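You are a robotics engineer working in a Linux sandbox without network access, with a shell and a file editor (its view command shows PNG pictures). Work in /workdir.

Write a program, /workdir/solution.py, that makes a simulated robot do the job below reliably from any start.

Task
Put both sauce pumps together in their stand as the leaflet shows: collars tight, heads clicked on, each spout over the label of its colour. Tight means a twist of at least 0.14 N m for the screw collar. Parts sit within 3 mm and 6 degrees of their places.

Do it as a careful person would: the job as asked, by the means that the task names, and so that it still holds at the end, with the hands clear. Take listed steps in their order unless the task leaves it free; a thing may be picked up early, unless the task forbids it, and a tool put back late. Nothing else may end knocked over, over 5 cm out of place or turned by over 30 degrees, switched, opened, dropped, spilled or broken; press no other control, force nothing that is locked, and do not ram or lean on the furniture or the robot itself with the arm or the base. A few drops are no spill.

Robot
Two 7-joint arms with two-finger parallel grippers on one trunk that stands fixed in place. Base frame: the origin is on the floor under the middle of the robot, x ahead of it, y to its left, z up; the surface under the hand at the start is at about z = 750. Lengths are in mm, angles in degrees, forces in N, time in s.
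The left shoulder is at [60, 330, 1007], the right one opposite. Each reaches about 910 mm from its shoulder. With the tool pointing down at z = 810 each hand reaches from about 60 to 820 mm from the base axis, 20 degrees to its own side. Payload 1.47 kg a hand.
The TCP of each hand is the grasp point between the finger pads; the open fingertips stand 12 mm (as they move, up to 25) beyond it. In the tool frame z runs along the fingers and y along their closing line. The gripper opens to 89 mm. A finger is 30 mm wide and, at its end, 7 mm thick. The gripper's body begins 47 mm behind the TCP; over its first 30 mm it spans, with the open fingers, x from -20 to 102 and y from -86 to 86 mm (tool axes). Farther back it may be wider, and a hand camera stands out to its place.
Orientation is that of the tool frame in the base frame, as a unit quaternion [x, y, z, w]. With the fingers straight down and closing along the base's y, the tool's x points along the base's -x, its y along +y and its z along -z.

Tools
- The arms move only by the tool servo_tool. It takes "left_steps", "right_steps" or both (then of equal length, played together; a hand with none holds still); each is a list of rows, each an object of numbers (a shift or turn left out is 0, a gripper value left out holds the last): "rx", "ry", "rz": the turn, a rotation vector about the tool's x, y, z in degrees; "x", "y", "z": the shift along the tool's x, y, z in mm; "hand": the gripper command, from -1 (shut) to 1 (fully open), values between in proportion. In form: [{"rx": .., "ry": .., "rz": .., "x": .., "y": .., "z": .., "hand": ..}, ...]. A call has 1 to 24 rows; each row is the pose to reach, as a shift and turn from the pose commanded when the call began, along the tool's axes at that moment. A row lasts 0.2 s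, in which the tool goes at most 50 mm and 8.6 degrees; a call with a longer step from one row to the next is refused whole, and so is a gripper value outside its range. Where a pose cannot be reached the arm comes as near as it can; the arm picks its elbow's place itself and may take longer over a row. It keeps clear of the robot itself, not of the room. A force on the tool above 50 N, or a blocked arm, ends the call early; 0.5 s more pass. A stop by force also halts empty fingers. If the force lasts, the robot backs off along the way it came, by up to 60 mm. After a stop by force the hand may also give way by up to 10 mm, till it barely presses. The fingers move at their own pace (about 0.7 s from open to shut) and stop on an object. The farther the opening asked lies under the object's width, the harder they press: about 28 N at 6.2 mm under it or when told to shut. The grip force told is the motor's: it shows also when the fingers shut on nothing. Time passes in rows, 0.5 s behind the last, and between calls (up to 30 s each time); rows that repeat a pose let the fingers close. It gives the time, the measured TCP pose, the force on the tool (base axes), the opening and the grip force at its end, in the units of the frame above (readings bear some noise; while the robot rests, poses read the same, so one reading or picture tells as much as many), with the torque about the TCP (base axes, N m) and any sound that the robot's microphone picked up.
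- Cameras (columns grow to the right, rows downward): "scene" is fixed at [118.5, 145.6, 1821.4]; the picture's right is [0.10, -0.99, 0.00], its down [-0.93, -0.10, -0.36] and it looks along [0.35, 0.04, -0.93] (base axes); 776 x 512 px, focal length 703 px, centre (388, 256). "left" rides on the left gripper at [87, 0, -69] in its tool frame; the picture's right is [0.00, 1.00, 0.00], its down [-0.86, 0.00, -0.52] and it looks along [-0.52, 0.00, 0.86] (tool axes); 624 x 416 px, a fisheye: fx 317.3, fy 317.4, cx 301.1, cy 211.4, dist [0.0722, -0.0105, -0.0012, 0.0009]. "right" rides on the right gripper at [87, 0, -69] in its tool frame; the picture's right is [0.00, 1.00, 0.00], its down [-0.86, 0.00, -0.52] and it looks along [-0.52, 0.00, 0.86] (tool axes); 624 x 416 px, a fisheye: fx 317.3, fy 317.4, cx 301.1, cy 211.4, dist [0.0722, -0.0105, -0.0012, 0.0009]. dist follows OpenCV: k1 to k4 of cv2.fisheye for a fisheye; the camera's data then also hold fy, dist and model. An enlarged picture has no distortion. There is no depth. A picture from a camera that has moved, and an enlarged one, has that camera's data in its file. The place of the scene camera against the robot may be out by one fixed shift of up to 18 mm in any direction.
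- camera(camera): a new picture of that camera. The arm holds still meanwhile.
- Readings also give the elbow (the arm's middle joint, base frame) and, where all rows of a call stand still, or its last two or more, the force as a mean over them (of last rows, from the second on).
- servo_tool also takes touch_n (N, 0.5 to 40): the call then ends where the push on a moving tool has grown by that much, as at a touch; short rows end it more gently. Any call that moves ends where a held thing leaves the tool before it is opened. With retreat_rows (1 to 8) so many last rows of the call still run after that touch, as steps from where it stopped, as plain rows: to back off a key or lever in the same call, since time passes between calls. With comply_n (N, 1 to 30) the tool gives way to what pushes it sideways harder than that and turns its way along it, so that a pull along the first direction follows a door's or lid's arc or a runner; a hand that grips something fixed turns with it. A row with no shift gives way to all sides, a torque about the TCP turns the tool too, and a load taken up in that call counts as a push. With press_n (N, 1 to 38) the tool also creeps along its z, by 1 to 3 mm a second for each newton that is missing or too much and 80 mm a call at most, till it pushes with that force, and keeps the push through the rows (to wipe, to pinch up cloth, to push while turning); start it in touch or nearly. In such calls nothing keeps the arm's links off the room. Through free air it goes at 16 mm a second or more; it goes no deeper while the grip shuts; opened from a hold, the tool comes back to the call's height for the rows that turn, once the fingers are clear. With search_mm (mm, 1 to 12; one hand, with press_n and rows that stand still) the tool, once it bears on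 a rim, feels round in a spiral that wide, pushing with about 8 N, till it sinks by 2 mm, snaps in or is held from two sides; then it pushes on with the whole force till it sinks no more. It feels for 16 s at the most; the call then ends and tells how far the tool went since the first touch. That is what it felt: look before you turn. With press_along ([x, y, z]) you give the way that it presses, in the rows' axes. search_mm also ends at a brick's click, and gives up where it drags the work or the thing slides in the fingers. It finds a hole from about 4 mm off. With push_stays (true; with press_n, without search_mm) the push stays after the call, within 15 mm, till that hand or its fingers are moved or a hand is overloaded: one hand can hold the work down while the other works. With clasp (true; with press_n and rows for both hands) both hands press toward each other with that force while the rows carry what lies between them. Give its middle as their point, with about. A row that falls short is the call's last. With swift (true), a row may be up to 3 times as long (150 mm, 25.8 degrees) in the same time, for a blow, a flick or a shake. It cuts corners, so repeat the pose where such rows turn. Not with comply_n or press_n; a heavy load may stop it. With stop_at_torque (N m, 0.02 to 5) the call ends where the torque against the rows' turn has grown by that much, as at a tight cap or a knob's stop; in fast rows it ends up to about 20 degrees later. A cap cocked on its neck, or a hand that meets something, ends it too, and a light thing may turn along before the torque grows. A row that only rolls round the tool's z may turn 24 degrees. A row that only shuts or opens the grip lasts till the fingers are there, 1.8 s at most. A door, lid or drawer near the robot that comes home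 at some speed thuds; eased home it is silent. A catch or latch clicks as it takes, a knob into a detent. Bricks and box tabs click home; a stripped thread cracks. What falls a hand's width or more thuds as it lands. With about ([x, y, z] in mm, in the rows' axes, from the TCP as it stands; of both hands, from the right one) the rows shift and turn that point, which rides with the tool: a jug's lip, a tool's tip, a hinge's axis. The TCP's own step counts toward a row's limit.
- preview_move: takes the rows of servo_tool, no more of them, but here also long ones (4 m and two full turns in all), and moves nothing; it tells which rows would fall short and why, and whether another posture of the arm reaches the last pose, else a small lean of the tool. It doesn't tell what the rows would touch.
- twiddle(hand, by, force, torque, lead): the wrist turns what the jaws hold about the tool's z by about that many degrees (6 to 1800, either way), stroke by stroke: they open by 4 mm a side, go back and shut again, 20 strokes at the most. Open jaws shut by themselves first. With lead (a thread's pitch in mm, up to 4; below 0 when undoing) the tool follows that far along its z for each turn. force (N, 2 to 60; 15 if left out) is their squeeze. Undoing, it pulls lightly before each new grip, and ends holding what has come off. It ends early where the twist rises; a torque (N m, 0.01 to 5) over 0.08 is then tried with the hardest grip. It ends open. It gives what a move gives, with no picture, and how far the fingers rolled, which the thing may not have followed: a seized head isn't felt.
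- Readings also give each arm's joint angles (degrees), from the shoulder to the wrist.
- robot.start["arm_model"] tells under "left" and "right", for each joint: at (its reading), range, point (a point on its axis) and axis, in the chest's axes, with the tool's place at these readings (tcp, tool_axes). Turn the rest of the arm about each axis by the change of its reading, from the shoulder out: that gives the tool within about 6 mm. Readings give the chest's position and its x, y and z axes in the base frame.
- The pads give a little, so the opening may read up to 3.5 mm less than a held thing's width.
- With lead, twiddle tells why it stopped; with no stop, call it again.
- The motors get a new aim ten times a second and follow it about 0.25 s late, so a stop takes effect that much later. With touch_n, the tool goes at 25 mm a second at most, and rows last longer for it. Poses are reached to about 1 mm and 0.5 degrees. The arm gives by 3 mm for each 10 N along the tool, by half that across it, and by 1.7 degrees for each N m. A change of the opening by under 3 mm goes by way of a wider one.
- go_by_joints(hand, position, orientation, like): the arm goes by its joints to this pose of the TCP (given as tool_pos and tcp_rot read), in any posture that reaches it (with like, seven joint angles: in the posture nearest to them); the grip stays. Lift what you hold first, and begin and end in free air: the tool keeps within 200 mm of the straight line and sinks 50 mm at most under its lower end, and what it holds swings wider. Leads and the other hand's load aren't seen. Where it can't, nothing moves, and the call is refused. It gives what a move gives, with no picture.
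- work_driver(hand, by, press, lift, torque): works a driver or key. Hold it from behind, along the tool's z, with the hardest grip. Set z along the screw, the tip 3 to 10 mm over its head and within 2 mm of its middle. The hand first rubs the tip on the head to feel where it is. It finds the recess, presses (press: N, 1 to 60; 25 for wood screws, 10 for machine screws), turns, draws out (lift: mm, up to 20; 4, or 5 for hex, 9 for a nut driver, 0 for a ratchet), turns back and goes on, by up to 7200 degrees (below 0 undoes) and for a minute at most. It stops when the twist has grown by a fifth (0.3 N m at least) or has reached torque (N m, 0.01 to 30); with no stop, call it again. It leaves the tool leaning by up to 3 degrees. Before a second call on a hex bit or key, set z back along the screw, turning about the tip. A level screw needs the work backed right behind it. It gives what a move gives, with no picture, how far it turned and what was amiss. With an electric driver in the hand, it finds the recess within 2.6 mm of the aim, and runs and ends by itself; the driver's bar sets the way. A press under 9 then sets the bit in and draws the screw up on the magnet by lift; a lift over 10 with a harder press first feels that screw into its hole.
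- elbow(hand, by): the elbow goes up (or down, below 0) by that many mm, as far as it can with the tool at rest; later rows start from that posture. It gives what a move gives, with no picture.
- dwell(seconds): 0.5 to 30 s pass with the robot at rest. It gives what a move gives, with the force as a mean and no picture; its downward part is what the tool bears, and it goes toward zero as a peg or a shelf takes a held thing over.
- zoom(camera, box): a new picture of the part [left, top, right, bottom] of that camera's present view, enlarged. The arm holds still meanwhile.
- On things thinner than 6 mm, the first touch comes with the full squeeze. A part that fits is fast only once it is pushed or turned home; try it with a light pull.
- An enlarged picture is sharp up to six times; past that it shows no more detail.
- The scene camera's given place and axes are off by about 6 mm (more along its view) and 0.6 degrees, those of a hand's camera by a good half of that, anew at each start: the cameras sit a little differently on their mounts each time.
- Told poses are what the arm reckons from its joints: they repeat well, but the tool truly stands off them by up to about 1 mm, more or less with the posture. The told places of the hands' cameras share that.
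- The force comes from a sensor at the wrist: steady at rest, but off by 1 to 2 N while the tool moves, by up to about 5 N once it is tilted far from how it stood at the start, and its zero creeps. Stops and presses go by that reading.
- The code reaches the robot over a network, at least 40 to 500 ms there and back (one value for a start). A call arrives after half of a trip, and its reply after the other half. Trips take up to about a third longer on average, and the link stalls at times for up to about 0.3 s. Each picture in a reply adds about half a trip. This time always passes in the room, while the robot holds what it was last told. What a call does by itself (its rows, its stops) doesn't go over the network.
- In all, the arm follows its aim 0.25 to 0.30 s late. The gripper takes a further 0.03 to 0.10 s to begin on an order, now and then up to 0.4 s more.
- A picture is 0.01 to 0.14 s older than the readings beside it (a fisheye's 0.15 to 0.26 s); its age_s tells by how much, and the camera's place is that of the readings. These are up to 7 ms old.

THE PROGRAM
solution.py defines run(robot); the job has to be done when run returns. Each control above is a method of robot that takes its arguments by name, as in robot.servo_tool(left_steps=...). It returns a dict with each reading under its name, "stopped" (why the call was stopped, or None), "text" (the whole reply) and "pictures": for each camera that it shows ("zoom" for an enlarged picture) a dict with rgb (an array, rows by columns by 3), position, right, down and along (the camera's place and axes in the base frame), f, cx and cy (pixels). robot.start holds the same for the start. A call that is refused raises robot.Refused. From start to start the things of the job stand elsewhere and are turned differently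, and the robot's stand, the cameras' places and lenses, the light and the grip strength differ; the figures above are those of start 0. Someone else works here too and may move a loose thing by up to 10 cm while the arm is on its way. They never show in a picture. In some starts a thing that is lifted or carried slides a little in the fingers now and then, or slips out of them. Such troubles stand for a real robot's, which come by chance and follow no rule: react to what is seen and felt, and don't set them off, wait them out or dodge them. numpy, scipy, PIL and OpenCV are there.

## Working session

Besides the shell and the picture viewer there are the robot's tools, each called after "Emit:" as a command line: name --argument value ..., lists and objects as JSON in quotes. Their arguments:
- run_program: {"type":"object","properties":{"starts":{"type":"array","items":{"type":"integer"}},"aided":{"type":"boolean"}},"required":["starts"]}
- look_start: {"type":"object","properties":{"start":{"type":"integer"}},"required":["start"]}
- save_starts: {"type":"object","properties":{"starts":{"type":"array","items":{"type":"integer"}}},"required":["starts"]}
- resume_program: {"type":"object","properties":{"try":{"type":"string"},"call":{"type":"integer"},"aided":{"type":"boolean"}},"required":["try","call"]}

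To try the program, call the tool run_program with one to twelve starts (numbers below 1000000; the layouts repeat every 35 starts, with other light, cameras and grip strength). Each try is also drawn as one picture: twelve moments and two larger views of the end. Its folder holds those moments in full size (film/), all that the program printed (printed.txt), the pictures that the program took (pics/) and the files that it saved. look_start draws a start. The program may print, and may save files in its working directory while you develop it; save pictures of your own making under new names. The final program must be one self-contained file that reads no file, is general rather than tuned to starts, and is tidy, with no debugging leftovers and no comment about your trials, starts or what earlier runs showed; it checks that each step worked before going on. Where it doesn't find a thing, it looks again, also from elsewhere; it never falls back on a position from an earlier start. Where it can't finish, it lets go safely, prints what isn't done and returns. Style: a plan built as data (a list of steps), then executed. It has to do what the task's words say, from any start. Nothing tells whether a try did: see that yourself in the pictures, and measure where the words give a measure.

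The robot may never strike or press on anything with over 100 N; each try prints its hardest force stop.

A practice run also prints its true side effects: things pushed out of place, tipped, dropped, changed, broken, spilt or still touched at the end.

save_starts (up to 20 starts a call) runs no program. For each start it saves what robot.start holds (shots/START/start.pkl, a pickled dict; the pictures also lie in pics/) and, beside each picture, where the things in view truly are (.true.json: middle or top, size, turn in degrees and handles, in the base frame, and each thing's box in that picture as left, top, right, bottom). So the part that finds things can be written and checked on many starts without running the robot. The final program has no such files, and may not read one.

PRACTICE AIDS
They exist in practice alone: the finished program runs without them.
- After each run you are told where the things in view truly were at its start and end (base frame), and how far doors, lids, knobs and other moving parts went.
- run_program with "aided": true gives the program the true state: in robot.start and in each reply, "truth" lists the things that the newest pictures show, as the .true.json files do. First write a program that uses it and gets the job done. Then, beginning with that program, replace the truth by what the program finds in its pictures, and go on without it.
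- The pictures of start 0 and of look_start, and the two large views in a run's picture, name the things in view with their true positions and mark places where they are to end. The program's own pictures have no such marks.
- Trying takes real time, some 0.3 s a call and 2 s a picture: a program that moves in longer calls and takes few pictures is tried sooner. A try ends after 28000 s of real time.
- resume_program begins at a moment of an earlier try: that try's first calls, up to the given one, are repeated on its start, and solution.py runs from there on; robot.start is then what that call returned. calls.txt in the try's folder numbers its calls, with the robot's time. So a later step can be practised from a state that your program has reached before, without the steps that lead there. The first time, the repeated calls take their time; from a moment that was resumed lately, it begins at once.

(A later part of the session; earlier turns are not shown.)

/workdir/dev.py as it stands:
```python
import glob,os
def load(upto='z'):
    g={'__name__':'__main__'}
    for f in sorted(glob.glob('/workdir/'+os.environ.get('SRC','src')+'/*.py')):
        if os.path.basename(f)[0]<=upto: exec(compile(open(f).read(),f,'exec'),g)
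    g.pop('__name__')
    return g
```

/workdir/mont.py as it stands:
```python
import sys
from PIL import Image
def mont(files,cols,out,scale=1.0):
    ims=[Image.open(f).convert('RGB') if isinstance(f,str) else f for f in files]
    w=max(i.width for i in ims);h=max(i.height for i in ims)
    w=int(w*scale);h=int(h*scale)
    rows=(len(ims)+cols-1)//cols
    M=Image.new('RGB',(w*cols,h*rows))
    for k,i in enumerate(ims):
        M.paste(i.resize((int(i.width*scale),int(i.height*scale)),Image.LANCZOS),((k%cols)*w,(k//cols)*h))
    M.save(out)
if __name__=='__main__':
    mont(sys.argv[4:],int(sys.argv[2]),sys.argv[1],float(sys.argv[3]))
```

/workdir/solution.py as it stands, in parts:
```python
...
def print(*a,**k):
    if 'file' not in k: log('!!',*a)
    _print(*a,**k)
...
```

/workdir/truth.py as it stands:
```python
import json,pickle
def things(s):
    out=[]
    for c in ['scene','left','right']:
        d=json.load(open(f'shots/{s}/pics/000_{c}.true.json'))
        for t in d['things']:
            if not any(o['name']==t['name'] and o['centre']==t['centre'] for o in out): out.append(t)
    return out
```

```bash
cd /workdir && sed -n 200,320p src/h_find.py; sed -n 1,125p src/g_volume.py
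```

```text
    """A part in the fingers; its frame is given in the tool's."""

    grasp: np.ndarray = None  # the tool's pose in the part's frame, as planned
    width: float = 0.0
    origin: np.ndarray = None  # the pose that it was taken from


by_merit = operator.attrgetter("merit")
POSSIBLE = 0.55  # the belief from which a find is worth a closer look
SEEN = 1.0  # enough for a part that is known to be there
NEAR = 1.2  # enough for a loose part, seen from near by
PROMISING = 1.35  # enough for a closer look before the search goes on
PLAIN = 1.6  # enough for a loose part, seen from afar
CERTAIN = 1.8  # no other pose needs to be tried
ROUGH = (2, 2, 4, 5, 5, 5)  # how far a first guess may be out


def views_of(place, views):
    """The nearest views that show a place."""
    showing = [view for view in views if view.shows(place) and not hidden(place[None], view.eye, view.own_solids)[0]]
    return sorted(showing, key=lambda view: np.linalg.norm(view.eye - place))[:5]


def belief_in(kind, frame, views, blockers=()):
    """How well the views' edges and colours bear out a part in this pose."""
    try:
        score = Profiles(kind.shape, frame, views, blockers, 4.0).score()
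    except Trouble:
        return 0.0
    return score / kind.clear * min(1, colour_share(kind.shape, frame, views, blockers) / 0.55)


def examine(kind, guess, views, slack, blockers=(), reach=6.0, anchor=None):
    """The part that the views show near a guess."""
    if kind.name == "ball":
        slack = (*slack[:3], 1e-3, 1e-3, 1e-3)
    with contextlib.suppress(Trouble):
        guess = fit(kind.shape, guess, views, slack, blockers, reach, anchor)
    return Part(kind, guess, belief_in(kind, guess, views, blockers))


def openness(frame, views, blockers):
    """The evidence that a jar's top end is the open one: there the rim is lighter than what lies within it."""
    rims = [np.vstack([lattice((-x, x), np.linspace(-36, 36, 9), [88]), lattice(np.linspace(-16, 16, 5), (-y, y), [88])])
            for x, y in ((24.8, 44.8), (20, 40))]
    rims, total = carry(frame, rims), 0.0
    for view in views:
        facing = frame[:3, 2] @ unit(view.eye - carry(frame, 88 * Z))
        solids = np.vstack([view.own_solids, in_the_way(blockers, view.eye, KINDS["jar"].shape, frame)])
        seen = view.shows(rims[0]) & ~hidden(rims[0] + frame[:3, 2], view.eye, solids)
        if facing > 0.38 and seen.mean() > 0.6:
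            rim, within = view.shades(rims[:, seen]).mean(axis=2)
            total += facing * np.clip(np.median(rim - within) - 0.14, -0.14, 0.14)
    return total


def right_way_up(part, views, blockers):
    """The part, or its upside-down double where the views speak for that."""
    kind = part.kind
    if not kind.waist or part.belief < SEEN:
        return part
    turned = part.frame @ shift(z=kind.waist) @ spin(X, 180) @ shift(z=-kind.waist)
    double = examine(kind, turned, views, (1.5, 1.5, 2, 2, 2, 2), blockers, 5)
    if kind.name == "jar":
        return double if openness(double.frame, views, blockers) > openness(part.frame, views, blockers) + 0.04 else part
    return double if double.belief > 1.09 * part.belief else part


def identify(kind, guess, views, blockers=()):
    """As `examine`, from a rough guess, and with the look-alike poses tried too."""
    first = examine(kind, guess, views, ROUGH, blockers)
    guess = first.frame if first.belief > 1.2 else guess
    rivals = [examine(kind, guess @ twin, views, ROUGH, blockers) for twin in kind.twins]
    best = max([first] + rivals, key=by_merit)
    if best.tilt > 3 and abs(best.frame[2, 2]) > 0.9:
        standing = shift(*best.middle) @ spin(Z, yaw_of(best.frame)) @ shift(*-kind.shape.middle)
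        best = max(best, examine(kind, standing, views, (2, 2, 4, 0.5, 0.5, 5), blockers), key=by_merit)
    return right_way_up(best, views, blockers)


def scrutinise(part, views, blockers):
    """As `identify`, and with the part swayed about either end where that leaves doubt."""
    kind, best = part.kind, identify(part.kind, part.frame, views, blockers)
    if best.belief >= CERTAIN or best.belief < 0.25 or kind.name == "ball":
        return best
    length = kind.shape.corners[:, 2].max()
    step = math.degrees(min(0.3, 7 / kind.shape.radius))
    leans = [spin(axis, tilt) for tilt in np.arange(step, 50, step) for axis in circle(round(6 * tilt / step))]
    ends = [best.frame @ shift(z=z) for z in (0.1 * length, 0.9 * length)]
    swayed = [(end @ lean @ inverse(end) @ best.frame, end) for end in ends for lean in leans]
    rivals = [examine(kind, frame, views, (2, 2, 3, step / 2, step / 2, 4), blockers, 10, end)
              for frame, end in swayed if colour_share(kind.shape, frame, views, blockers) > 0.4]
    rivals = [rival for rival in rivals if not rival.clashes(blockers)]
    return max(best, identify(kind, max([best] + rivals, key=by_merit).frame, views, blockers), key=by_merit)


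def leads(volume, views, kind, rests, known, level, region):
    """Poses that suit the volume's edges and the colours, the best first, each with the views that show it."""
    for frame in volume.search(kind.shape, kind.guesses(rests, level), 24, region):
        guess = Part(kind, frame)
        near = views_of(guess.middle, views)
        if len(near) > 1 and not guess.clashes(known):
            if any(colour_share(kind.shape, frame @ twin, near) > 0.25 for twin in LEVEL + kind.twins[:1]):
                yield frame, near


def candidates(volume, views, kind, groups, count, known, level=GROUND, region=None):
    """The likeliest places of `count` parts of a kind, resting in one of these ways, beside the known parts."""
    found, plain = [], []
    for rests in groups:
        for rank, (frame, near) in enumerate(leads(volume, views, kind, rests, known, level, region)):
            if rank >= count + (2 if len(plain) >= count or len(groups) > 4 else 8):
                break
            found.append(identify(kind, frame, near, known))
            if found[-1].belief >= PLAIN and not any(map(found[-1].overlaps, plain)):
                plain.append(found[-1])
    return found


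# ---------------------------------------------------------------- level edges in space

def cluster(points, distance):
    """The number of each point's cluster."""
    tree = spatial.KDTree(points)
    return csgraph.connected_components(tree.sparse_distance_matrix(tree, distance), directed=False)[1]


class FlatEdges:
    """A view's edges as seen from straight above: maps at 2 mm a pixel on the table, and a list of the strong ones."""

    SPAN, BINS = 330, 8

    def __init__(self, view):
        self.eye = view.eye
        corner, size = view.eye[:2] - self.SPAN, (2 * self.SPAN,) * 2
        shade = SHADE * view.flatten(view.shade, corner, size)
        gx, gy = cv2.Sobel(shade, -1, 1, 0, scale=0.25), cv2.Sobel(shade, -1, 0, 1, scale=0.25)
        cos2, sin2 = (cv2.GaussianBlur(part.sum(axis=2), (0, 0), 0.7) for part in (gx * gx - gy * gy, 2 * gx * gy))
        power, normal = np.hypot(cos2, sin2), np.arctan2(sin2, cos2) / 2
        xs, ys = np.meshgrid(*(np.arange(n, dtype=np.float32) for n in size))
        seen = cv2.erode(view.flatten(view.clear, corner, size), np.ones((7, 7)))
        seen &= np.hypot(xs - self.SPAN, ys - self.SPAN) < min(self.SPAN - 2, 1.1 * (view.eye[2] - TABLE))
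        strength = seen * power / (power + (2 * FAINT) ** 2)
        for side in (-1, 1):
            strength *= power >= cv2.remap(power, xs + side * np.cos(normal), ys + side * np.sin(normal), cv2.INTER_LINEAR)
        way = (normal / math.pi + 0.5) * self.BINS
        planes = [(255 * strength * np.clip(1.67 - 1.25 * np.abs(wrap(way - k, self.BINS)), 0, 1)).astype(np.uint8)
                  for k in range(self.BINS)]
        planes = [cv2.resize(cv2.dilate(plane, np.ones((3, 3))), (self.SPAN,) * 2, interpolation=cv2.INTER_AREA)
                  for plane in planes]
        self.planes = np.dstack(planes[:4]), np.dstack(planes[4:]), 255 * seen[::2, ::2]
        strong = strength > 0.4
        self.spots = np.column_stack([xs[strong], ys[strong]]) - self.SPAN
        self.ways = np.rint(way[strong]).astype(np.int8) % self.BINS

    def scale(self, z):
        """How much larger than on the table things look at this height."""
        return (self.eye[2] - TABLE) / (self.eye[2] - z)


class Volume:
    """For each cell over the table and each level direction, how well the views agree on an edge there.

    Its cloud holds the points above the mats that the views place at one height and at no other.
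    """

    CELL, LAYER, SLABS = 2.0, 4.0, 20  # a slab is two layers thick
    LEVELS = TABLE + LAYER * np.arange(52)

    def __init__(self, views):
        eyes = np.array([view.eye[:2] for view in views])
        self.low = eyes.min(axis=0) - 230
        self.size = tuple(int(v) for v in (np.ptp(eyes, axis=0) + 460) / self.CELL)
        self.edges = np.zeros((self.SLABS, FlatEdges.BINS, *self.size[::-1]), np.uint8)
        flats = [FlatEdges(view) for view in views]
        supports = [np.zeros((len(flat.spots), len(self.LEVELS)), np.uint8) for flat in flats]
        for k, z in enumerate(self.LEVELS):
            total = np.zeros((*self.size[::-1], FlatEdges.BINS + 1), np.uint16)
            for flat in flats:
                self.add(total, flat, z)
            level = (total[..., :-1] / np.maximum(total[..., -1:] / np.float32(255), 3)).astype(np.uint8)
            for flat, support in zip(flats, supports):
                cells = np.rint((flat.eye[:2] + flat.spots / flat.scale(z) - self.low) / self.CELL).astype(int)
                x, y = np.clip(cells, 0, np.array(self.size) - 1).T
                support[:, k] = level[y, x, flat.ways]
            near = self.edges[max(0, (k - 1) // 2):(k + 1) // 2 + 1]
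            np.maximum(near, np.ascontiguousarray(level.transpose(2, 0, 1)), out=near)
        self.cloud = self.condense(flats, supports)

    def add(self, total, flat, z):
        scale = flat.scale(z)
        first, last = (np.clip((flat.eye[:2] + side * flat.SPAN / scale - self.low) / self.CELL, 0, self.size).astype(int)
                       for side in (-1, 1))
        if (last > first).all():
            origin = flat.SPAN - 0.5 + scale * (self.low + first * self.CELL - flat.eye[:2])
            to_flat = np.column_stack([scale * self.CELL * np.eye(2), origin]) / 2
            total[first[1]:last[1], first[0]:last[0]] += np.dstack([
                cv2.warpAffine(plane, to_flat, tuple(last - first), flags=cv2.INTER_LINEAR | cv2.WARP_INVERSE_MAP)
                for plane in flat.planes])

    def condense(self, flats, supports):
        votes, layers = [], np.arange(len(self.LEVELS))
        for flat, support in zip(flats, supports):
            best = support.argmax(axis=1)
            rival = np.where(np.abs(layers - best[:, None]) > 4, support, 0).max(axis=1)
            sure = (support.max(axis=1) > np.maximum(90, rival + 15.0)) & (best > 3)
            heights = self.LEVELS[best[sure], None]
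            points = np.hstack([flat.eye[:2] + flat.spots[sure] / flat.scale(heights), heights])
            votes.append(np.unique(np.rint(points / self.LAYER), axis=0))
        cells, count = np.unique(np.vstack(votes), axis=0, return_counts=True)
        points = cells[count >= 2] * self.LAYER
        clusters = cluster(points, 9)
        return points[np.bincount(clusters)[clusters] >= np.maximum(6, (points[:, 2] - MAT) / 4)]

    def search(self, shape, frames, count, region=None):
        """The best places for a shape in any of these poses over the origin: anywhere, or among some points."""
        rim = math.ceil(shape.radius / self.CELL) + 1
        first, last = np.full(2, rim), np.array(self.size) - rim
        if region is not None:
            cells = ((region[:, :2] - self.low) / self.CELL).astype(int)
            first, last = np.maximum(first, cells.min(axis=0)), np.minimum(last, cells.max(axis=0))
        width, height = last - first
        if min(width, height) < 8:
            return []
        best, winner = np.full((height, width), -1, np.float32), np.zeros((height, width), np.int16)
        for number, frame in enumerate(frames):
            _, places, ways, _ = outline_from(shape, frame, 1e5 * Z, shape.solids[:0], steepest=0.75)
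            cells = np.unique(np.rint(np.column_stack([
                np.clip((places[:, 2] - TABLE) / self.LAYER / 2 - 0.25, 0, self.SLABS - 1),
                np.arctan2(ways[:, 1], ways[:, 0]) / math.pi * FlatEdges.BINS,
                places[:, :2] / self.CELL + first])).astype(int), axis=0)
            cells = cells[np.random.default_rng(0).permutation(len(cells))[:80]]
            total = np.zeros((height, width), np.uint16)
            for slab, way, x, y in cells:
                total += self.edges[slab, way % FlatEdges.BINS, y:y + height, x:x + width]
            score = total.astype(np.float32)
            score = (score - cv2.blur(score, (15, 15))) / (255 * len(cells))
            winner[score > best] = number
            best = np.maximum(best, score)
        peaks = np.argwhere(best == cv2.dilate(best, np.ones((7, 7))))
        peaks = peaks[np.argsort(-best[tuple(peaks.T)])[:count]]
        return [shift(*(self.low + self.CELL * (first + (x, y)))) @ frames[winner[y, x]] for y, x in peaks]
```

```bash
cd /workdir && sed -n 325,343p runs/022_start96/log.txt | cut -c1-200; echo; sed -n 436,456p runs/022_start101/log.txt | cut -c1-200; echo; sed -n 134,150p runs/022_start96/log.txt | cut -c1-200;  echo; sed -n 288,305p runs/022_start96/log.txt | cut -c1-200; sed -n 645,655p runs/022_start96/calls.txt | cut -c1-400
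```

```text
  1216 #629  . servo_tool [578.3 170.6 895.5] F [ 0.1 -0.3 -0.5] gap 51.6 []
  1268 #631  . twiddle [578.3 171.  891.8] F [ 0.4 -0.3 -0.5] gap 56.0 ['fingers rolled: 720.0', 'strokes: 6']
  1306 #632  . twiddle [579.2 172.  890.5] F [ 0.1 -0.1 -0.5] gap 55.2 ['fingers rolled: 374.0', 'strokes: 5', 'stopped: the twist at the wrist rose to the torque asked for']
  1310 #636  fit117 v120 barrel b=1.63 d=[0.6 1.2 0. ] r=[ 0.  -0.  -0.1] tilt 0.3 err [-0.4  0.5  0.1] truetilt 0
  1310 #636  fit118 v120 collar b=1.56 d=[ 0.3 -0.7 -0.1] r=[-0. -0. -0.] tilt 0.7 err [-0.8  0.   1.4] truetilt 0
  1310 #636  == fit the head of the red pump
  1310 #636  pick red head [417.  181.8 763.1] t1 cost 0.9 right tilt 1 yaw 103 tip [ 6. -0. 11.] w32.9
  1325 #643    fit119 v121 red head b=3.31 d=[0.5 0.1 0.1] r=[ 0.3 -0.  -0.1] tilt 0.3 err [-0.5 -0.1  1.2] truetilt 0
  1330 #644    . servo_tool [421.3 165.7 826.5] F [ 0.  -0.7 -0.1] gap 55.2 []
  1331 #646    fit120 v122 red head b=3.30 d=[-0.  0. -0.] r=[ 0.2  0.  -0. ] tilt 0.1 err [-0.5 -0.1  1.2] truetilt 0
  1335 #648    . servo_tool [421.3 164.7 786. ] F [ 0.3 -0.6 -0.1] gap 47.2 []
  1338 #650    weigh [ 0.1  0.  -0.5] 0.5 gap 32.8
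  1339 #651    gap 32.8 sq 23.3
  1339 #651  insert head red [560.4  79.8 893.6]
  1342 #653    . servo_tool [425.1 162.5 966.9] F [ 0.3 -0.1 -0.1] gap 0.0 ['heard: thud, thud, thud, thud', 'stopped in row 3 : the held thing left the tool']
  1342 #653  !! While trying to fit the head of the red pump: the red head slipped out of the fingers.
  1345 #655  look_round [425.1 162.5 966.9]
  1378 #676    scene5 5 views: gh:2.8 missing {'red head': 1}
  1378 #676  !! While trying to fit the head of the red pump: no red head is in sight that can be taken.

  1628 #827    weigh [ 0.  -0.1 -0.2] 0.2 gap 31.7
  1629 #828    gap 31.7 sq 27.5
  1629 #828  set_down [511.5  72.  750. ] tilt 0
  1638 #833    fit160 v152 held green head b=2.96 d=[ 0.1 -0.4  0. ] r=[ 0.1 -0.1  0.1] tilt 0.1 
  1641 #834    . servo_tool [510.8  75.1 792.7] F [-1.9 -2.1 -0.4] gap 31.7 []
  1643 #835    . servo_tool [511.6  74.5 785.2] F [-1.7 -2.  -0.1] gap 31.7 ['stopped in row 9 : TOUCH']
  1643 #835    let_go foot [512.   72.4 750.1]
  1647 #839  fit161 v153 green head b=3.38 d=[-0.1  0.1  0.1] r=[-0.2 -0.2  0.1] tilt 0.3 
  1647 #839  pick green head [512.   95.6 762.7] t0 cost 0.4 left tilt 7 yaw -105 tip [-1.2  0.3 11.1] w32.9
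  1660 #846    fit162 v154 green head b=3.22 d=[ 1.2 -1.   0. ] r=[0.1 0.2 0.1] tilt 0.1 
  1665 #847    . servo_tool [514.4  78.5 825.3] F [ 0.1 -0.9  0.2] gap 55.7 []
  1666 #849    fit163 v155 green head b=3.02 d=[ 0.2 -0.1  0.5] r=[-0.3 -0.1  0.1] tilt 0.4 
  1670 #851    . servo_tool [514.2  73.4 785.9] F [ 0.2 -0.9  0.1] gap 47.7 []
  1673 #853    weigh [-0.3  0.1 -0.2] 0.4 gap 31.7
  1674 #854    gap 31.7 sq 27.7
  1674 #854  insert head green [710.2  96.8 893.7]
  1680 #856    . servo_tool [636.9 108.9 986.4] F [ 0.1 -0.9 -0.3] gap 0.0 ['heard: thud, thud', 'stopped in row 13 : the held thing left the tool']
  1680 #856  !! While trying to fit the head of the green pump: the green head slipped out of the fingers.
  1680 #856  look_round [636.9 108.9 986.4]
  1681 #857    . servo_tool [ 636.6  108.8 1004. ] F [-0.1 -0.9 -0.2] gap 0.0 ['heard: thud, thud']
  1708 #879    scene4 5 views:  missing {'green head': 1}

   482 #258  install ball red misfit [-0.  0. -0. -0. -0. -0.]
   482 #258  == fit the ball of the green pump
   482 #258  pick ball [ 380.3 -127.1  757.9] t0 cost 4.7 left tilt 15 yaw 180 tip [6.6 0.  5.7] w14
   492 #264    fit49 v53 ball b=3.01 d=[-0.3  0.4 -0.2] r=[0. 0. 0.] tilt 0.0 err [-1.   0.3  0.6] truetilt 0
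   497 #265    . servo_tool [ 370.  -126.5  818.6] F [ 0.4 -0.6 -0.7] gap 36.0 []
   498 #267    fit50 v54 ball b=2.85 d=[-0.   0.1 -0.1] r=[0. 0. 0.] tilt 0.0 err [-1.1  0.4  0.5] truetilt 0
   504 #269    . servo_tool [ 380.3 -127.3  780.8] F [0.  0.2 1.5] gap 28.1 []
   507 #271    weigh [-0.2  0.  -0.3] 0.4 gap 14.0
   508 #272    gap 14.0 sq 22.3
   508 #272  insert ball green [580.2 169.9 767.9]
   512 #274    . servo_tool [475.8 -34.3 931.6] F [ 0.7  0.7 -0.7] gap 0.0 ['heard: thud', 'stopped in row 7 : the held thing left the tool']
   512 #274  !! While trying to fit the ball of the green pump: the ball slipped out of the fingers.
   515 #276  look_round [475.8 -34.3 931.6]
   558 #303    fit51 v61 closer ball b=2.05>2.28 at [533.7 -32.8 757.7] tilt 0 err [-0.3  0.2  0.7] truetilt 74
   558 #303    scene2 5 views: rh:2.8 col:2.0 plu:2.0 plu:1.8 spr:1.7 gh:2.4 spr:2.2 col:1.9 bal:2.3 missing {}
   558 #303  pick ball [533.7 -32.8 757.7] t0 cost 5.2 left tilt 0 yaw -90 tip [-0. 11.  2.] w14
   571 #310    fit52 v62 ball b=3.07 d=[-0.3  0.4  0.2] r=[0. 0. 0.] tilt 0.0 err [-0.7  0.6  0.8] truetilt 74

  1069 #544  == fit the collar of the green pump
  1069 #544  pick collar [628.  -53.1 765.4] t2 cost 0.2 left tilt 2 yaw -123 tip [ 0. -0.  4.] w37.2
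  1077 #550    fit103 v104 collar b=2.07 d=[0.2 0.3 0.1] r=[-0.2 -0.1  0. ] tilt 1.8 err [-0.8  0.2 -0.5] truetilt 0
  1082 #551    . servo_tool [630.3 -52.3 826. ] F [ 0.3 -0.2 -0.5] gap 59.2 []
  1083 #553    fit104 v105 collar b=2.03 d=[-0.  -0.1  0.2] r=[-0.3 -0.3  0. ] tilt 1.6 err [-0.8  0.1 -0.3] truetilt 0
  1088 #555    . servo_tool [628.5 -52.6 785.7] F [ 0.1 -0.3 -0.2] gap 51.1 []
  1090 #557    weigh [0.2 0.3 0.1] 0.4 gap 37.2
  1092 #558    gap 37.2 sq 22.9
  1092 #558  insert collar green [580.6 172.4 867.1]
  1094 #559    . servo_tool [626.8 -50.1 958.1] F [ 0.2  0.1 -0.6] gap 0.0 ['stopped in row 5 : the held thing left the tool']
  1094 #559  !! While trying to fit the collar of the green pump: the collar slipped out of the fingers.
  1097 #561  look_round [626.8 -50.1 958.1]
  1145 #590    fit105 v112 closer collar b=1.68>2.11 at [640.1 -56.5 766.1] tilt 0 err [-0.9 -0.5  0.1] truetilt 0
  1145 #590    scene4 5 views: rh:2.8 gh:2.4 col:2.1 missing {}
  1145 #590  pick collar [640.1 -56.5 766.1] t0 cost 0.8 left tilt 0 yaw -91 tip [-0.  0.  4.] w37.2
  1156 #596    fit106 v113 collar b=2.37 d=[-0.1  0.3 -0.1] r=[-0.6 -0.1  0. ] tilt 0.8 err [-0.9 -0.2 -0. ] truetilt 0
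  1160 #597    . servo_tool [640.7 -54.9 825. ] F [ 0.5 -0.3 -0.5] gap 59.2 []
  1162 #599    fit107 v114 collar b=2.22 d=[-0.1 -0.  -0.3] r=[-0.5  0.1  0. ] tilt 1.3 err [-1.  -0.2 -0.3] truetilt 0
645 1330.8 s dwell
646 1331.0 s zoom
647 1332.5 s servo_tool
648 1335.4 s servo_tool
649 1336.6 s servo_tool
650 1337.8 s servo_tool
651 1339.2 s servo_tool
652 1341.2 s servo_tool
653 1342.4 s servo_tool
654 1343.6 s servo_tool
655 1345.4 s servo_tool
```

```bash
cd /workdir && grep -H -B1 "slipped out" runs/0{17,18,19,20,22}_*/log.txt 2>/dev/null | grep -v "^--" | cut -c1-210 | sed 's/runs\///; s/servo_tool//; s/While trying to fit the//' | tr -s ' ' | head -80; ls runs/022_start96 runs/022_start96/film
```

```text
018_start1/log.txt- 995 #450 . [ 646.3 -196.5 968.2] F [-0.9 0.2 0.3] gap 0.0 ['heard: thud']
018_start1/log.txt: 995 #450 !! spring of the green pump: the spring slipped out of the fingers.
018_start2/log.txt- 770 #281 . [761.3 407.3 960.8] F [ 1.3 0.6 -1.4] gap 0.0 ['heard: thud', 'stopped in row 9 : the held thing left the tool']
018_start2/log.txt: 770 #281 !! jar of the green pump: the jar slipped out of the fingers.
019_start14/log.txt- 218 #93 set_down [466. 596.4 756.8] tilt 0
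019_start14/log.txt: 219 #94 !! jar of the red pump: the jar slipped out of the fingers.
020_start37/log.txt- 485 #216 . [570.1 534.1 911.8] F [0.2 0.2 0.1] gap 0.0 ['stopped in row 4 : the held thing left the tool']
020_start37/log.txt: 485 #216 !! lid of the green pump: the lid slipped out of the fingers.
020_start37/log.txt- 551 #253 . [567.9 522.7 912.4] F [ 0.3 0.1 -0.1] gap 0.0 ['stopped in row 4 : the held thing left the tool']
020_start37/log.txt: 551 #253 !! lid of the green pump: the lid slipped out of the fingers.
020_start37/log.txt- 1142 #569 . [ 655.6 89.1 1000. ] F [-0.4 2.1 -0.3] gap 0.0 ['heard: thud', 'stopped in row 20 : the held thing left the tool']
020_start37/log.txt: 1142 #569 !! plunger of the green pump: the plunger slipped out of the fingers.
020_start37/log.txt- 1284 #643 . [566.4 65.7 999.5] F [ 0.7 0.2 -0.2] gap 0.0 ['heard: thud', 'stopped in row 13 : the held thing left the tool']
020_start37/log.txt: 1284 #643 !! plunger of the green pump: the plunger slipped out of the fingers.
020_start37/log.txt- 1952 #904 . [603.9 123.1 990.1] F [ 0.4 -0.1 0.2] gap 0.0 ['heard: thud', 'stopped in row 11 : the held thing left the tool']
020_start37/log.txt: 1952 #904 !! head of the green pump: the green head slipped out of the fingers.
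020_start59/log.txt- 267 #131 . [662.9 536.7 947.9] F [-0.8 -0.9 0.1] gap 0.0 ['stopped in row 3 : the held thing left the tool']
020_start59/log.txt: 267 #131 !! jar of the green pump: the jar slipped out of the fingers.
022_start101/log.txt- 488 #261 . [676.8 399.5 948.9] F [-0.2 -0.1 0. ] gap 0.0 ['stopped in row 3 : the held thing left the tool']
022_start101/log.txt: 488 #261 !! jar of the green pump: the jar slipped out of the fingers.
022_start101/log.txt- 1680 #856 . [636.9 108.9 986.4] F [ 0.1 -0.9 -0.3] gap 0.0 ['heard: thud, thud', 'stopped in row 13 : the held thing left the tool']
022_start101/log.txt: 1680 #856 !! head of the green pump: the green head slipped out of the fingers.
022_start80/log.txt- 720 #428 . [716.9 48.8 978.7] F [-0.2 0.1 -0.4] gap 0.0 ['heard: thud', 'stopped in row 11 : the held thing left the tool']
022_start80/log.txt: 720 #428 !! spring of the red pump: the spring slipped out of the fingers.
022_start88/log.txt- 275 #113 insert jar red [470.8 189.7 758. ]
022_start88/log.txt: 276 #114 !! jar of the red pump: the jar slipped out of the fingers.
022_start88/log.txt- 430 #209 . [552.8 316.8 944.7] F [-1.6 -1.6 1.1] gap 0.0 ['heard: thud', 'stopped in row 7 : the held thing left the tool']
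022_start88/log.txt: 430 #209 !! lid of the red pump: the lid slipped out of the fingers.
022_start88/log.txt- 596 #302 . [461.3 497.7 844.1] F [-1.3 -0.8 0.5] gap 0.0 ['stopped in row 13 : the held thing left the tool']
022_start88/log.txt: 596 #302 !! lid of the green pump: the lid slipped out of the fingers.
022_start96/log.txt- 512 #274 . [475.8 -34.3 931.6] F [ 0.7 0.7 -0.7] gap 0.0 ['heard: thud', 'stopped in row 7 : the held thing left the tool']
022_start96/log.txt: 512 #274 !! ball of the green pump: the ball slipped out of the fingers.
022_start96/log.txt- 1094 #559 . [626.8 -50.1 958.1] F [ 0.2 0.1 -0.6] gap 0.0 ['stopped in row 5 : the held thing left the tool']
022_start96/log.txt: 1094 #559 !! collar of the green pump: the collar slipped out of the fingers.
022_start96/log.txt- 1342 #653 . [425.1 162.5 966.9] F [ 0.3 -0.1 -0.1] gap 0.0 ['heard: thud, thud, thud, thud', 'stopped in row 3 : the held thing left the tool']
022_start96/log.txt: 1342 #653 !! head of the red pump: the red head slipped out of the fingers.
runs/022_start96:
calls.txt
film
film.png
log.txt
pics
printed.txt
rec.pkl
solution.py

runs/022_start96/film:
00_0s.png
01_60s.png
02_105s.png
03_206s.png
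04_290s.png
05_451s.png
06_622s.png
07_903s.png
08_1075s.png
09_1335s.png
10_1601s.png
11_1996s.png
```

```bash
cd /workdir && for f in runs/021_*/log.txt; do grep -H -A14 "FORCED DROP" $f | grep "FORCED\|closer\|pick \|scene[0-9]" | cut -c1-170 | sed 's/runs\/021_//; s/\/log.txt//' | tr -s ' ' | awk '/FORCED/{print; n=0; next} /pick /{if(n==0){print "      ",$0}; n=1}'; done; grep -A25 "green head slipped" runs/020_start37/log.txt | cut -c1-200 | tr -s ' '
```

```text
start13: 364 #176 FORCED DROP lid [495.7 237.7 884.9]
       start13- 412 #203 pick lid [477.4 239.8 764.3] t13 cost 4.3 right tilt 13 yaw 173 tip [ 0. -34. 6.] w54.0
start13: 546 #275 FORCED DROP barrel [ 395.5 -390.8 872.2]
       start13- 605 #305 pick barrel [ 469. -454.2 765.8] t87 cost 18.6 right tilt 3 yaw -20 tip [ 8. -0. 20.] w26.8
start13: 631 #319 FORCED DROP barrel [ 531.1 -316.5 942.7]
       start13- 682 #346 pick barrel [ 583.4 -303. 771.3] t91 cost 19.9 right tilt 10 yaw 15 tip [ 3.9 1. 68. ] w26.8
start16: 454 #207 FORCED DROP barrel [619.9 -20.5 823.5]
       start16- 538 #245 pick barrel [619.8 -20.8 802.6] t0 cost 0.2 left tilt 0 yaw -150 tip [-0. 0. 94.5] w26.8
start16: 932 #448 FORCED DROP plunger [469.3 146.6 916.7]
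       start16- 976 #473 pick plunger [ 460. -368.9 783.4] t0 cost 0.4 right tilt 0 yaw 90 tip [ 0. 0. 52.] w10.0
start16: 1012 #488 FORCED DROP plunger [572.7 104.9 922. ]
       start16- 1064 #516 pick plunger [587.5 43. 757.6] t95 cost 12.3 left tilt 5 yaw -76 tip [-2. 0. 45.] w10.0
start17: 206 #81 FORCED DROP jar [506.7 284.2 848.3]
       start17- 249 #108 pick jar [488.6 251.6 794.2] t0 cost 0.6 left tilt 0 yaw -22 tip [-0. -0. 54.] w52.0
start17: 317 #149 FORCED DROP jar [714. 364.3 888.6]
start19: 298 #140 FORCED DROP lid [585.3 244.5 886. ]
       start19- 342 #167 pick lid [621.1 314.8 765.2] t1 cost 2.2 left tilt 1 yaw -2 tip [ 0. -28. 6.] w54.0
start19: 571 #304 FORCED DROP barrel [ 639. -171.2 914.4]
       start19- 611 #328 pick barrel [ 630.8 -174.1 811.2] t0 cost 1.5 right tilt 15 yaw -69 tip [ 0.1 0.5 98.1] w26.8
start19: 892 #468 FORCED DROP spring [ 451.8 -162.4 896.7]
       start19- 940 #495 pick spring [ 454.6 -161. 788.4] t0 cost 1.8 left tilt 0 yaw -135 tip [ 0. 0. 47.] w18.6
start22: 282 #102 FORCED DROP jar [709.3 409.8 914.4]
       start22- 323 #126 pick jar [708.3 411.3 792.1] t0 cost 0.3 left tilt 0 yaw -100 tip [ 0. -0. 54.] w52.0
start22: 542 #234 FORCED DROP lid [490.4 346.8 834.4]
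       start22- 590 #261 pick lid [497.7 350.5 765.4] t0 cost 0.6 left tilt 0 yaw 144 tip [-0. 0. 6.] w54.0
start22: 667 #303 FORCED DROP lid [592.2 88.3 890.4]
       start22- 831 #358 pick lid [582.3 75.8 821.8] t52 cost 31.4 right tilt 52 yaw 76 tip [-6. 0. 14.4] w46.6
start27: 584 #279 FORCED DROP ball [386.4 129.6 905.9]
       start27- 631 #309 pick ball [ 506.3 -300.8 758.7] t0 cost 4.0 right tilt 0 yaw -90 tip [-0. 0. 2.] w14
start27: 774 #390 FORCED DROP spring [526.8 175.8 917.4]
       start27- 828 #414 pick spring [ 453.3 -275.8 759.1] t90 cost 13.7 left tilt 45 yaw -99 tip [ 4.9 -0. 43.4] w18.6
start28: 583 #314 FORCED DROP barrel [574.4 332. 898.8]
       start28- 666 #350 pick barrel [493.8 108.5 803.7] t0 cost 0.5 left tilt 0 yaw 95 tip [ 0. -0. 94.5] w26.8
start28: 695 #367 FORCED DROP barrel [579.8 304.9 898.4]
       start28- 759 #397 pick barrel [609. 428.5 810.8] t180 cost 20.8 left tilt 45 yaw 161 tip [ 0. 2.8 64.8] w26.8
start28: 959 #517 FORCED DROP ball [665.1 163.1 918.3]
       start28- 1000 #546 pick ball [664.9 163.7 757.9] t0 cost 4.9 left tilt 0 yaw -60 tip [ 3. -5.2 2. ] w14
start29: 495 #221 FORCED DROP lid [440.3 391.5 896.3]
       start29- 537 #251 pick lid [454.6 389.1 765.5] t1 cost 1.3 left tilt 1 yaw -72 tip [0. 6. 6.] w54.0
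start29: 715 #353 FORCED DROP barrel [ 625. -354.3 862.9]
       start29- 762 #380 pick barrel [ 622.3 -332.9 771.5] t95 cost 11.0 right tilt 50 yaw 85 tip [-2.1 -0. 48.6] w26.8
start29: 788 #395 FORCED DROP barrel [ 666.1 -368. 860.6]
       start29- 847 #428 pick barrel [ 527.4 -340.6 775.2] t101 cost 12.7 right tilt 56 yaw 96 tip [-2.1 0. 48.6] w26.8
start33: 376 #154 FORCED DROP jar [563.7 305.4 890.1]
       start33- 480 #193 pick jar [558.6 424.8 783.6] t90 cost 13.8 left tilt 45 yaw -135 tip [ 7.8 -44.7 80.7] w2.5
start33: 659 #281 FORCED DROP jar [480.9 316.3 864.6]
       start33- 756 #329 pick jar [524.9 364.7 795.6] t90 cost 10.8 left tilt 45 yaw 173 tip [-0. -8.5 57.5] w52.0
start33: 1144 #561 FORCED DROP barrel [629.2 161.2 902.1]
       start33- 1322 #622 pick barrel [ 670. -240.1 766.2] t88 cost 16.3 right tilt 13 yaw -57 tip [ 7.7 -0. 59.9] w26.8
start45: 442 #252 FORCED DROP barrel [611.4 56.5 802.4]
       start45- 492 #282 pick barrel [791.7 -75.1 812.6] t0 cost 9.3 right tilt 30 yaw 33 tip [ 1. -0. 98.3] w26.8
start45: 692 #392 FORCED DROP barrel [692. 166.4 905.2]
start45: 999 #514 FORCED DROP barrel [551.6 245.1 817. ]
       start45- 1183 #611 pick barrel [545.2 290.3 766.8] t87 cost 11.5 left tilt 42 yaw 108 tip [-2.1 -0. 48.6] w26.8
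start47: 223 #105 FORCED DROP jar [735.5 361.2 877.5]
       start47- 270 #136 pick jar [766.3 360.6 793.8] t1 cost 1.4 left tilt 14 yaw 116 tip [ 0. -3.1 54.4] w52.0
start47: 431 #237 FORCED DROP lid [600.2 99.6 897.4]
 1952 #904 !! While trying to fit the head of the green pump: the green head slipped out of the fingers.
 1952 #904 look_round [603.9 123.1 990.1]
 2007 #937 fit164 v181 closer green head b=0.86>1.15 at [654.7 37.5 755.5] tilt 13 
 2032 #947 fit165 v183 closer green head b=0.59>0.89 at [695.9 23.9 766. ] tilt 17 
 2061 #957 fit166 v185 closer green head b=2.41>3.06 at [653.9 39. 763.6] tilt 180 
 2061 #957 scene7 5 views: gh:3.1(t180) missing {}
 2061 #957 !! While trying to fit the head of the green pump: no green head is in sight that can be taken.
 2162 #1016 scene8 18 views: gh:2.2(t179) missing {}
 2162 #1016 !! While trying to fit the head of the green pump: no green head is in sight that can be taken.
 2254 #1071 scene9 18 views: gh:2.2(t179) missing {}
 2254 #1071 !! While trying to fit the head of the green pump: no green head is in sight that can be taken.
 2351 #1126 scene10 18 views: gh:2.3(t179) missing {}
 2351 #1126 !! While trying to fit the head of the green pump: no green head is in sight that can be taken.
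 2363 #1128 !! Not done: fit the head of the green pump; see that the red spout is over its label; see that the green spout is over its label
```

```bash
cd /workdir && ls exp; cat build.py; cat devlib.py; sed -n 1,60p exp/asm1.py
```

```text
asm1.py
collect.py
collect2.py
common.py
devlog.py
drops.py
head1.py
show.py
thread1.py
thread2.py
import sys,glob,os
# usage: build.py [letters] [extra files...]  -> solution.py
args=sys.argv[1:]
upto=args[0] if args else 'z'
txt=''.join(open(f).read() for f in sorted(glob.glob('/workdir/src/*.py')) if os.path.basename(f)[0]<=upto)
for f in args[1:]: txt+='\n\n'+open(f).read()
open('/workdir/solution.py','w').write(txt)
compile(txt,'solution.py','exec'); print(len(txt.splitlines()),'lines')
import dev,pickle,time,sys,os,json
globals().update(dev.load())
from PIL import Image,ImageDraw
from mont import mont
np.set_printoptions(precision=2,suppress=True,linewidth=200)
def loadviews(run,name='views.pkl'):
    R=pickle.load(open(f'runs/{run}/{name}','rb'))
    st=pickle.load(open('shots/0/start.pkl','rb'))
    lens={s:Lens(st['pictures'][s]) for s in ('left','right')}
    out=[]
    for r in R:
        v=View.__new__(View); v.__dict__.update(r); v.lens=lens[r['side']]; out.append(v)
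    return out,lens
def overlay(view,items,text='',crop=None,size=500,gain=1.0):
    k=2
    im=cv2.resize(np.clip(255*(np.array(Image.open(view.file).convert("RGB"))/255.)**(1/gain),0,255).astype('u1'),None,fx=k,fy=k,interpolation=cv2.INTER_CUBIC); allp=[]
    for shape,frame,col in items:
        hubs,pl,ways,n=outline_from(shape,frame,view.eye,view.own_solids)
        if not len(pl): continue
        px=(view.project(pl)[0]+.5)*k-.5; allp.append(px)
    if crop and allp:
        P=np.vstack(allp); c=(P.min(0)+P.max(0))/2; h=np.ptp(P,axis=0).max()/2*crop
    else: c=np.array([624.,624]); h=624
    s=size/(2*h); M=np.array([[s,0,size/2-s*c[0]],[0,s,size/2-s*c[1]]])
    im=cv2.warpAffine(cv2.GaussianBlur(im,(0,0),max(.1,.4/s)),M,(size,size))
    for px,(_,_,col) in zip(allp,items):
        for p in px@M[:,:2].T+M[:,2]: cv2.circle(im,(int(p[0]*8),int(p[1]*8)),8,col,-1,cv2.LINE_AA,3)
    im=Image.fromarray(im); ImageDraw.Draw(im).text((4,4),text,fill=(255,255,0),font_size=15); return im
from truth import things
NAMES={'pump stand':'stand','sauce jar':'jar','jar lid':'lid','pump barrel':'barrel','valve ball':'ball','pump spring':'spring','pump plunger':'plunger','screw collar':'collar','red pump head':'red head','green pump head':'green head'}
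def dataset(run):
    V,lens=loadviews(run); V=[v for v in V if v.tag=='survey']
    f=f'runs/{run}/off.pkl'
    if not os.path.exists(f):
        t0=time.time(); ok=calibrate(V); print('calib',ok,time.time()-t0,[(l.offset[:3,3],turn_of(l.offset)) for l in lens.values()])
        pickle.dump({s:l.offset for s,l in lens.items()},open(f,'wb'))
    for s,o in pickle.load(open(f,'rb')).items(): lens[s].offset=o
    T=things(int(run.split('start')[1])%35)
    if os.path.exists(f'runs/{run}/truth.pkl'):
        for t in pickle.load(open(f'runs/{run}/truth.pkl','rb')):
            if not any(o['name']==t['name'] and np.linalg.norm(np.subtract(o['centre'],t['centre']))<8 for o in T): T.append(t)
    return V,[dict(t,name=NAMES[t['name']]) for t in T if t['name'] in NAMES],T
import glob
class Run:
    def __init__(s,name):
        s.name=name; s.R=pickle.load(open(f'runs/{name}/rec.pkl','rb')); s.lens={k:Lens(d) for k,d in s.R['lens'].items()}
        for k,o in s.R['offsets'].items(): s.lens[k].offset=o
        for k,o in s.R.get('gains',{}).items(): s.lens[k].gains=o
        s.files=sorted(glob.glob(f'runs/{name}/pics/*_zoom.png'),key=lambda f:int(os.path.basename(f).split('_')[0])); s.cache={}
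    def view(s,i,behind=False):
        if i not in s.cache:
            r=s.R['views'][i]; v=View.__new__(View); v.__dict__.update(r); v.lens=s.lens[r['side']]; v.index=i; v.file=s.files[i]
            v.shade=np.rint(cv2.GaussianBlur(np.log1p(np.array(Image.open(v.file).convert('RGB'))/np.float32(12)),(0,0),0.7)/SHADE).astype(np.uint8); s.cache[i]=v
        v=s.cache[i]
        return v.behind(unpack(v.load)) if behind and v.load else v
    def fit(s,k):
        f=dict(s.R['fits'][k]); f['views']=[s.view(i,b) for i,b in zip(f['views'],f['behind'])]
        f['guess'],f['result']=unpack(f['guess']),unpack(f['result']); f['blockers']=[unpack(p) for p in f['blockers']]; return f
    def scene(s,d):
        S=Scene(); S.stand=d['stand'] and unpack(d['stand']); S.loose=[unpack(p) for p in d['loose']]; S.pumps={c:{n:unpack(p) for n,p in q.items()} for c,q in d['pumps'].items()}
        S.clutter,S.mats,S.area=d['clutter'].astype(float),d['mats'],d['area']; S.first_clutter=s.R['states'][1]['scene']['clutter'].astype(float); return S
def unpack(p): return Part(KINDS[p[0]],p[1],p[2])
def sheet(ims,cols=4,out='v/a.png'):
    w,h=ims[0].size; W=Image.new('RGB',(w*min(cols,len(ims)),h*((len(ims)+cols-1)//cols)))
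    for i,im in enumerate(ims): W.paste(im,(w*(i%cols),h*(i//cols)))
    W.save(out)
def run(robot):
  try:
    H={s:Hand(robot,s) for s in ('left','right')}
    L,R=H['left'],H['right']
    for h in H.values():
        T=h.pose.copy(); T[2,3]=1120
        rows=h.rows_to(T); rows[0]['hand']=-1
        h.servo(rows)
    for h in H.values(): park(h)
    S=upright(656.2,205,750,-97.2); P=carry(S,[-46,0,0])[:2]
    def exact(h,T):
        h.glide(T); settle(h); h.glide(T); settle(h)
    def pick(h,p,yaw,w,ground,up):
        z=ground+up+tip(w)
        go(h,tool_pose((*p,1000),yaw)); h.grip(w+20)
        T=tool_pose((*p,z),yaw)
        exact(h,moved(T,(0,0,20))); r=h.glide(T,touch_n=6)
        r=h.grip(w-8); say('grip',h)
        r=h.glide(tool_pose((*p,1000),yaw)); say('lift',h,r); settle(h)
        if h.gap<w-3:
            r=robot.camera(camera=h.side); t=min(r['truth'],key=lambda t:np.linalg.norm(np.array(t['centre'][:2])-p)); print(t)
            pick(h,t['centre'][:2],wrap(t['yaw']+90,180),w,ground,up)
    def put(h,name,p,yaw,w,up,z0,z1,force=4,opening=14):
        go(h,tool_pose((*p,1000),yaw)); 
        exact(h,tool_pose((*p,z0+up+tip(w)),yaw)); keep('hover '+name,h,h.look_at([[*p,z0+10]],60))
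        r=h.glide(tool_pose((*p,z1+up+tip(w)),yaw),touch_n=force); say(name,h,r); print('   foot at',h.pose[2,3]-up-tip(w))
        if opening:
            r=h.grip(w+opening); say('open',h,r); h.glide(tool_pose((*p,990),yaw)); settle(h); keep('done '+name,h,h.look_at([[*p,850]],50))
    pick(L,(703.4,465.3),4,52,758,70); put(L,'jar',P,-7.2,52,70,808,748)
    pick(L,(593,436),13,54,758,7); put(L,'lid',P,-7.2,54,7,856,835)
    pick(L,(590,-63),62,27,758,95); put(L,'barrel',P,-7.2,27,95,866,758)
    pick(L,(476,-155),90,14,750,2); put(L,'ball',P,-7.2,14,2,884,871)
    pick(L,(514,74),-20,19,750,48); put(L,'spring',P,-7.2,19,48,882,825)
    pick(L,(538,173),90,10,750,52); put(L,'plunger',P,-7.2,10,52,882,826)
    park(L)
    pick(R,(571+23*math.cos(math.radians(145)),-318+23*math.sin(math.radians(145))),-35,33,750,10); put(R,'relay',(530,150),-90,33,10,765,748)
    park(R)
    pick(L,(472,-83),100,38,750,5); put(L,'level',(500,280),0,38,5,765,746); pick(L,(500,280),0,38,750,4); put(L,'collar',P,-97,38,4,925,848,opening=0)
  finally: save()
```

```bash
cd /workdir && cat > /tmp/e1.py <<'E'
import numpy as np, json
from scipy.spatial.transform import Rotation as Ro
def run(robot):
    P=dict(gap=0.0, rise=155)
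    st=robot.start; side='right'
    cur=dict(st)
    def move(ds,**o):
        nonlocal cur
        R=Ro.from_quat(cur[side+'_tcp_rot']).as_matrix()
        rows=[dict(zip('xyz',map(float,R.T@np.array(d,float)))) for d in ds]
        cur=robot.servo_tool(**{side+'_steps':rows},**o)
        print(cur['clock'],cur[side+'_tool_pos'],cur[side+'_finger_gap'],cur[side+'_grip_force'],[l for l in cur['text'].split('\n') if 'heard' in l or 'stopped' in l]); return cur['stopped']
    def where():
        r=robot.camera(camera='scene'); print('   ',r.get('clock'),[(t['name'],t['centre'],t['tilt']) for t in r.get('truth',[]) if 'head' in t['name']],[l for l in r['text'].split('\n') if 'heard' in l])
    print(st['text'])
    cur=robot.servo_tool(**{side+'_steps':[{'hand':2*P['gap']/88.7-1}]}); print(cur[side+'_finger_gap'],cur[side+'_grip_force'])
    move([(0,0,3),(0,0,6)]); move([(0,0,7),(0,0,14),(0,0,20)])
    n=6
    s=move([(0,0,P['rise']*k/n) for k in range(1,n+1)])
    if not s: s=move([(8*k,-5*k,0) for k in range(1,12)])
    for k in range(4): where()
E
cp solution.py /tmp/solution_dev.py; cp /tmp/e1.py solution.py
```

```text
(no output)
```

Emit:
resume_program --try "022_start96" --call 648 --aided true

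```text
start 96: the program ran to its end; ended at 1344 s after 9 calls; force stops 0; side effects: none; picture: runs/023_start96/film.png
truly, at the start (base frame, mm): pump stand middle [571.0, 127.0, 774.0], turned 78.0 degrees; sauce jar middle [607.0, 519.0, 802.0], turned -122.0 degrees; jar lid middle [495.0, 492.0, 767.0], turned 37.0 degrees; pump barrel middle [639.0, -261.0, 811.0], turned 18.0 degrees; valve ball middle [359.0, -69.0, 757.0], turned -31.0 degrees; pump spring middle [456.0, 101.0, 781.0], turned -87.0 degrees; pump plunger middle [429.0, -339.0, 784.0], turned -178.0 degrees; sauce jar middle [647.0, 394.0, 802.0], turned -167.0 degrees; jar lid middle [429.0, 352.0, 767.0], turned -167.0 degrees; pump barrel middle [455.0, -160.0, 811.0], turned 20.0 degrees; valve ball middle [381.0, -127.0, 757.0], turned 25.0 degrees; pump spring middle [475.0, -321.0, 781.0], turned -2.0 degrees; pump plunger middle [523.0, -373.0, 784.0], turned 94.0 degrees; screw collar middle [629.0, -53.0, 766.0], turned 158.0 degrees; red pump head middle [418.0, 182.0, 762.0], turned -167.0 degrees; screw collar middle [546.0, -317.0, 758.0], turned 68.0 degrees
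truly, at the end (base frame, mm): pump stand middle [571.0, 127.0, 774.0], turned 78.0 degrees; sauce jar middle [580.0, 172.0, 802.0], turned 78.0 degrees; jar lid middle [580.0, 171.0, 849.0], turned 78.0 degrees; pump barrel middle [561.0, 81.0, 819.0], turned 77.0 degrees; valve ball middle [561.0, 81.0, 775.0], turned 150.0 degrees; pump spring middle [561.0, 82.0, 806.0], turned -37.0 degrees; pump plunger middle [560.0, 82.0, 871.0], turned 37.0 degrees; sauce jar middle [561.0, 82.0, 802.0], turned -103.0 degrees; jar lid middle [561.0, 82.0, 849.0], turned 77.0 degrees; pump barrel middle [580.0, 171.0, 819.0], turned 77.0 degrees; valve ball middle [580.0, 171.0, 775.0], turned 18.0 degrees; pump spring middle [580.0, 171.0, 806.0], turned -38.0 degrees; pump plunger middle [580.0, 171.0, 871.0], turned 85.0 degrees; screw collar middle [580.0, 171.0, 868.0], turned -61.0 degrees; red pump head middle [154.0, 153.0, 57.0], turned -137.0 degrees; screw collar middle [561.0, 81.0, 868.0], turned 97.0 degrees
clock: 1335.4
left_tool_pos: [250.4, 600.0, 1116.9]
left_tcp_rot: [0.953, -0.301, 0.0, 0.001]
left_contact_force: [-0.1, -0.3, -0.3]
left_moment: [0.06, -0.03, 0.0]
left_finger_gap: 51.1
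left_grip_force: 0.1
left_joint angles: [-52.0, -27.5, -2.0, 118.3, -0.9, 89.3, -88.9]
left_elbow: [4.0, 260.8, 1291.1]
right_tool_pos: [421.2, 164.9, 786.0]
right_tcp_rot: [0.622, 0.783, -0.001, 0.0]
right_contact_force: [0.3, -0.6, -0.1]
right_moment: [0.09, 0.07, 0.02]
right_finger_gap: 47.2
right_grip_force: 0.1
right_joint angles: [52.3, 39.8, 2.0, 91.2, -1.7, 49.2, -48.2]
right_elbow: [198.1, -149.2, 1198.9]
right joints allow a turn about the tool's z of: [250.0, -150.0]
chest position: [-0.0, 0.0, 1006.9]
chest axes: [[1.0, 0.0, 0.0], [0.0, 1.0, 0.0], [0.0, 0.0, 1.0]]
32.8 23.3
1337.8 [421.2, 165.2, 791.8] 32.8 22.6 []
1339.2 [421.2, 165.1, 812.4] 32.8 22.9 []
1341.2 [421.7, 165.0, 965.9] 32.0 0.1 []
1342.4 [427.7, 160.6, 967.3] 0.0 18.4 ['heard: thud, thud', 'stopped in row 3 (right hand): the held thing left the tool; the commanded pose is now the measured one']
    None [('red pump head', [154.0, 153.0, 57.0], 84)] []
    None [('red pump head', [154.0, 153.0, 57.0], 84)] []
    None [('red pump head', [154.0, 153.0, 57.0], 84)] []
    None [('red pump head', [154.0, 153.0, 57.0], 84)] []
```

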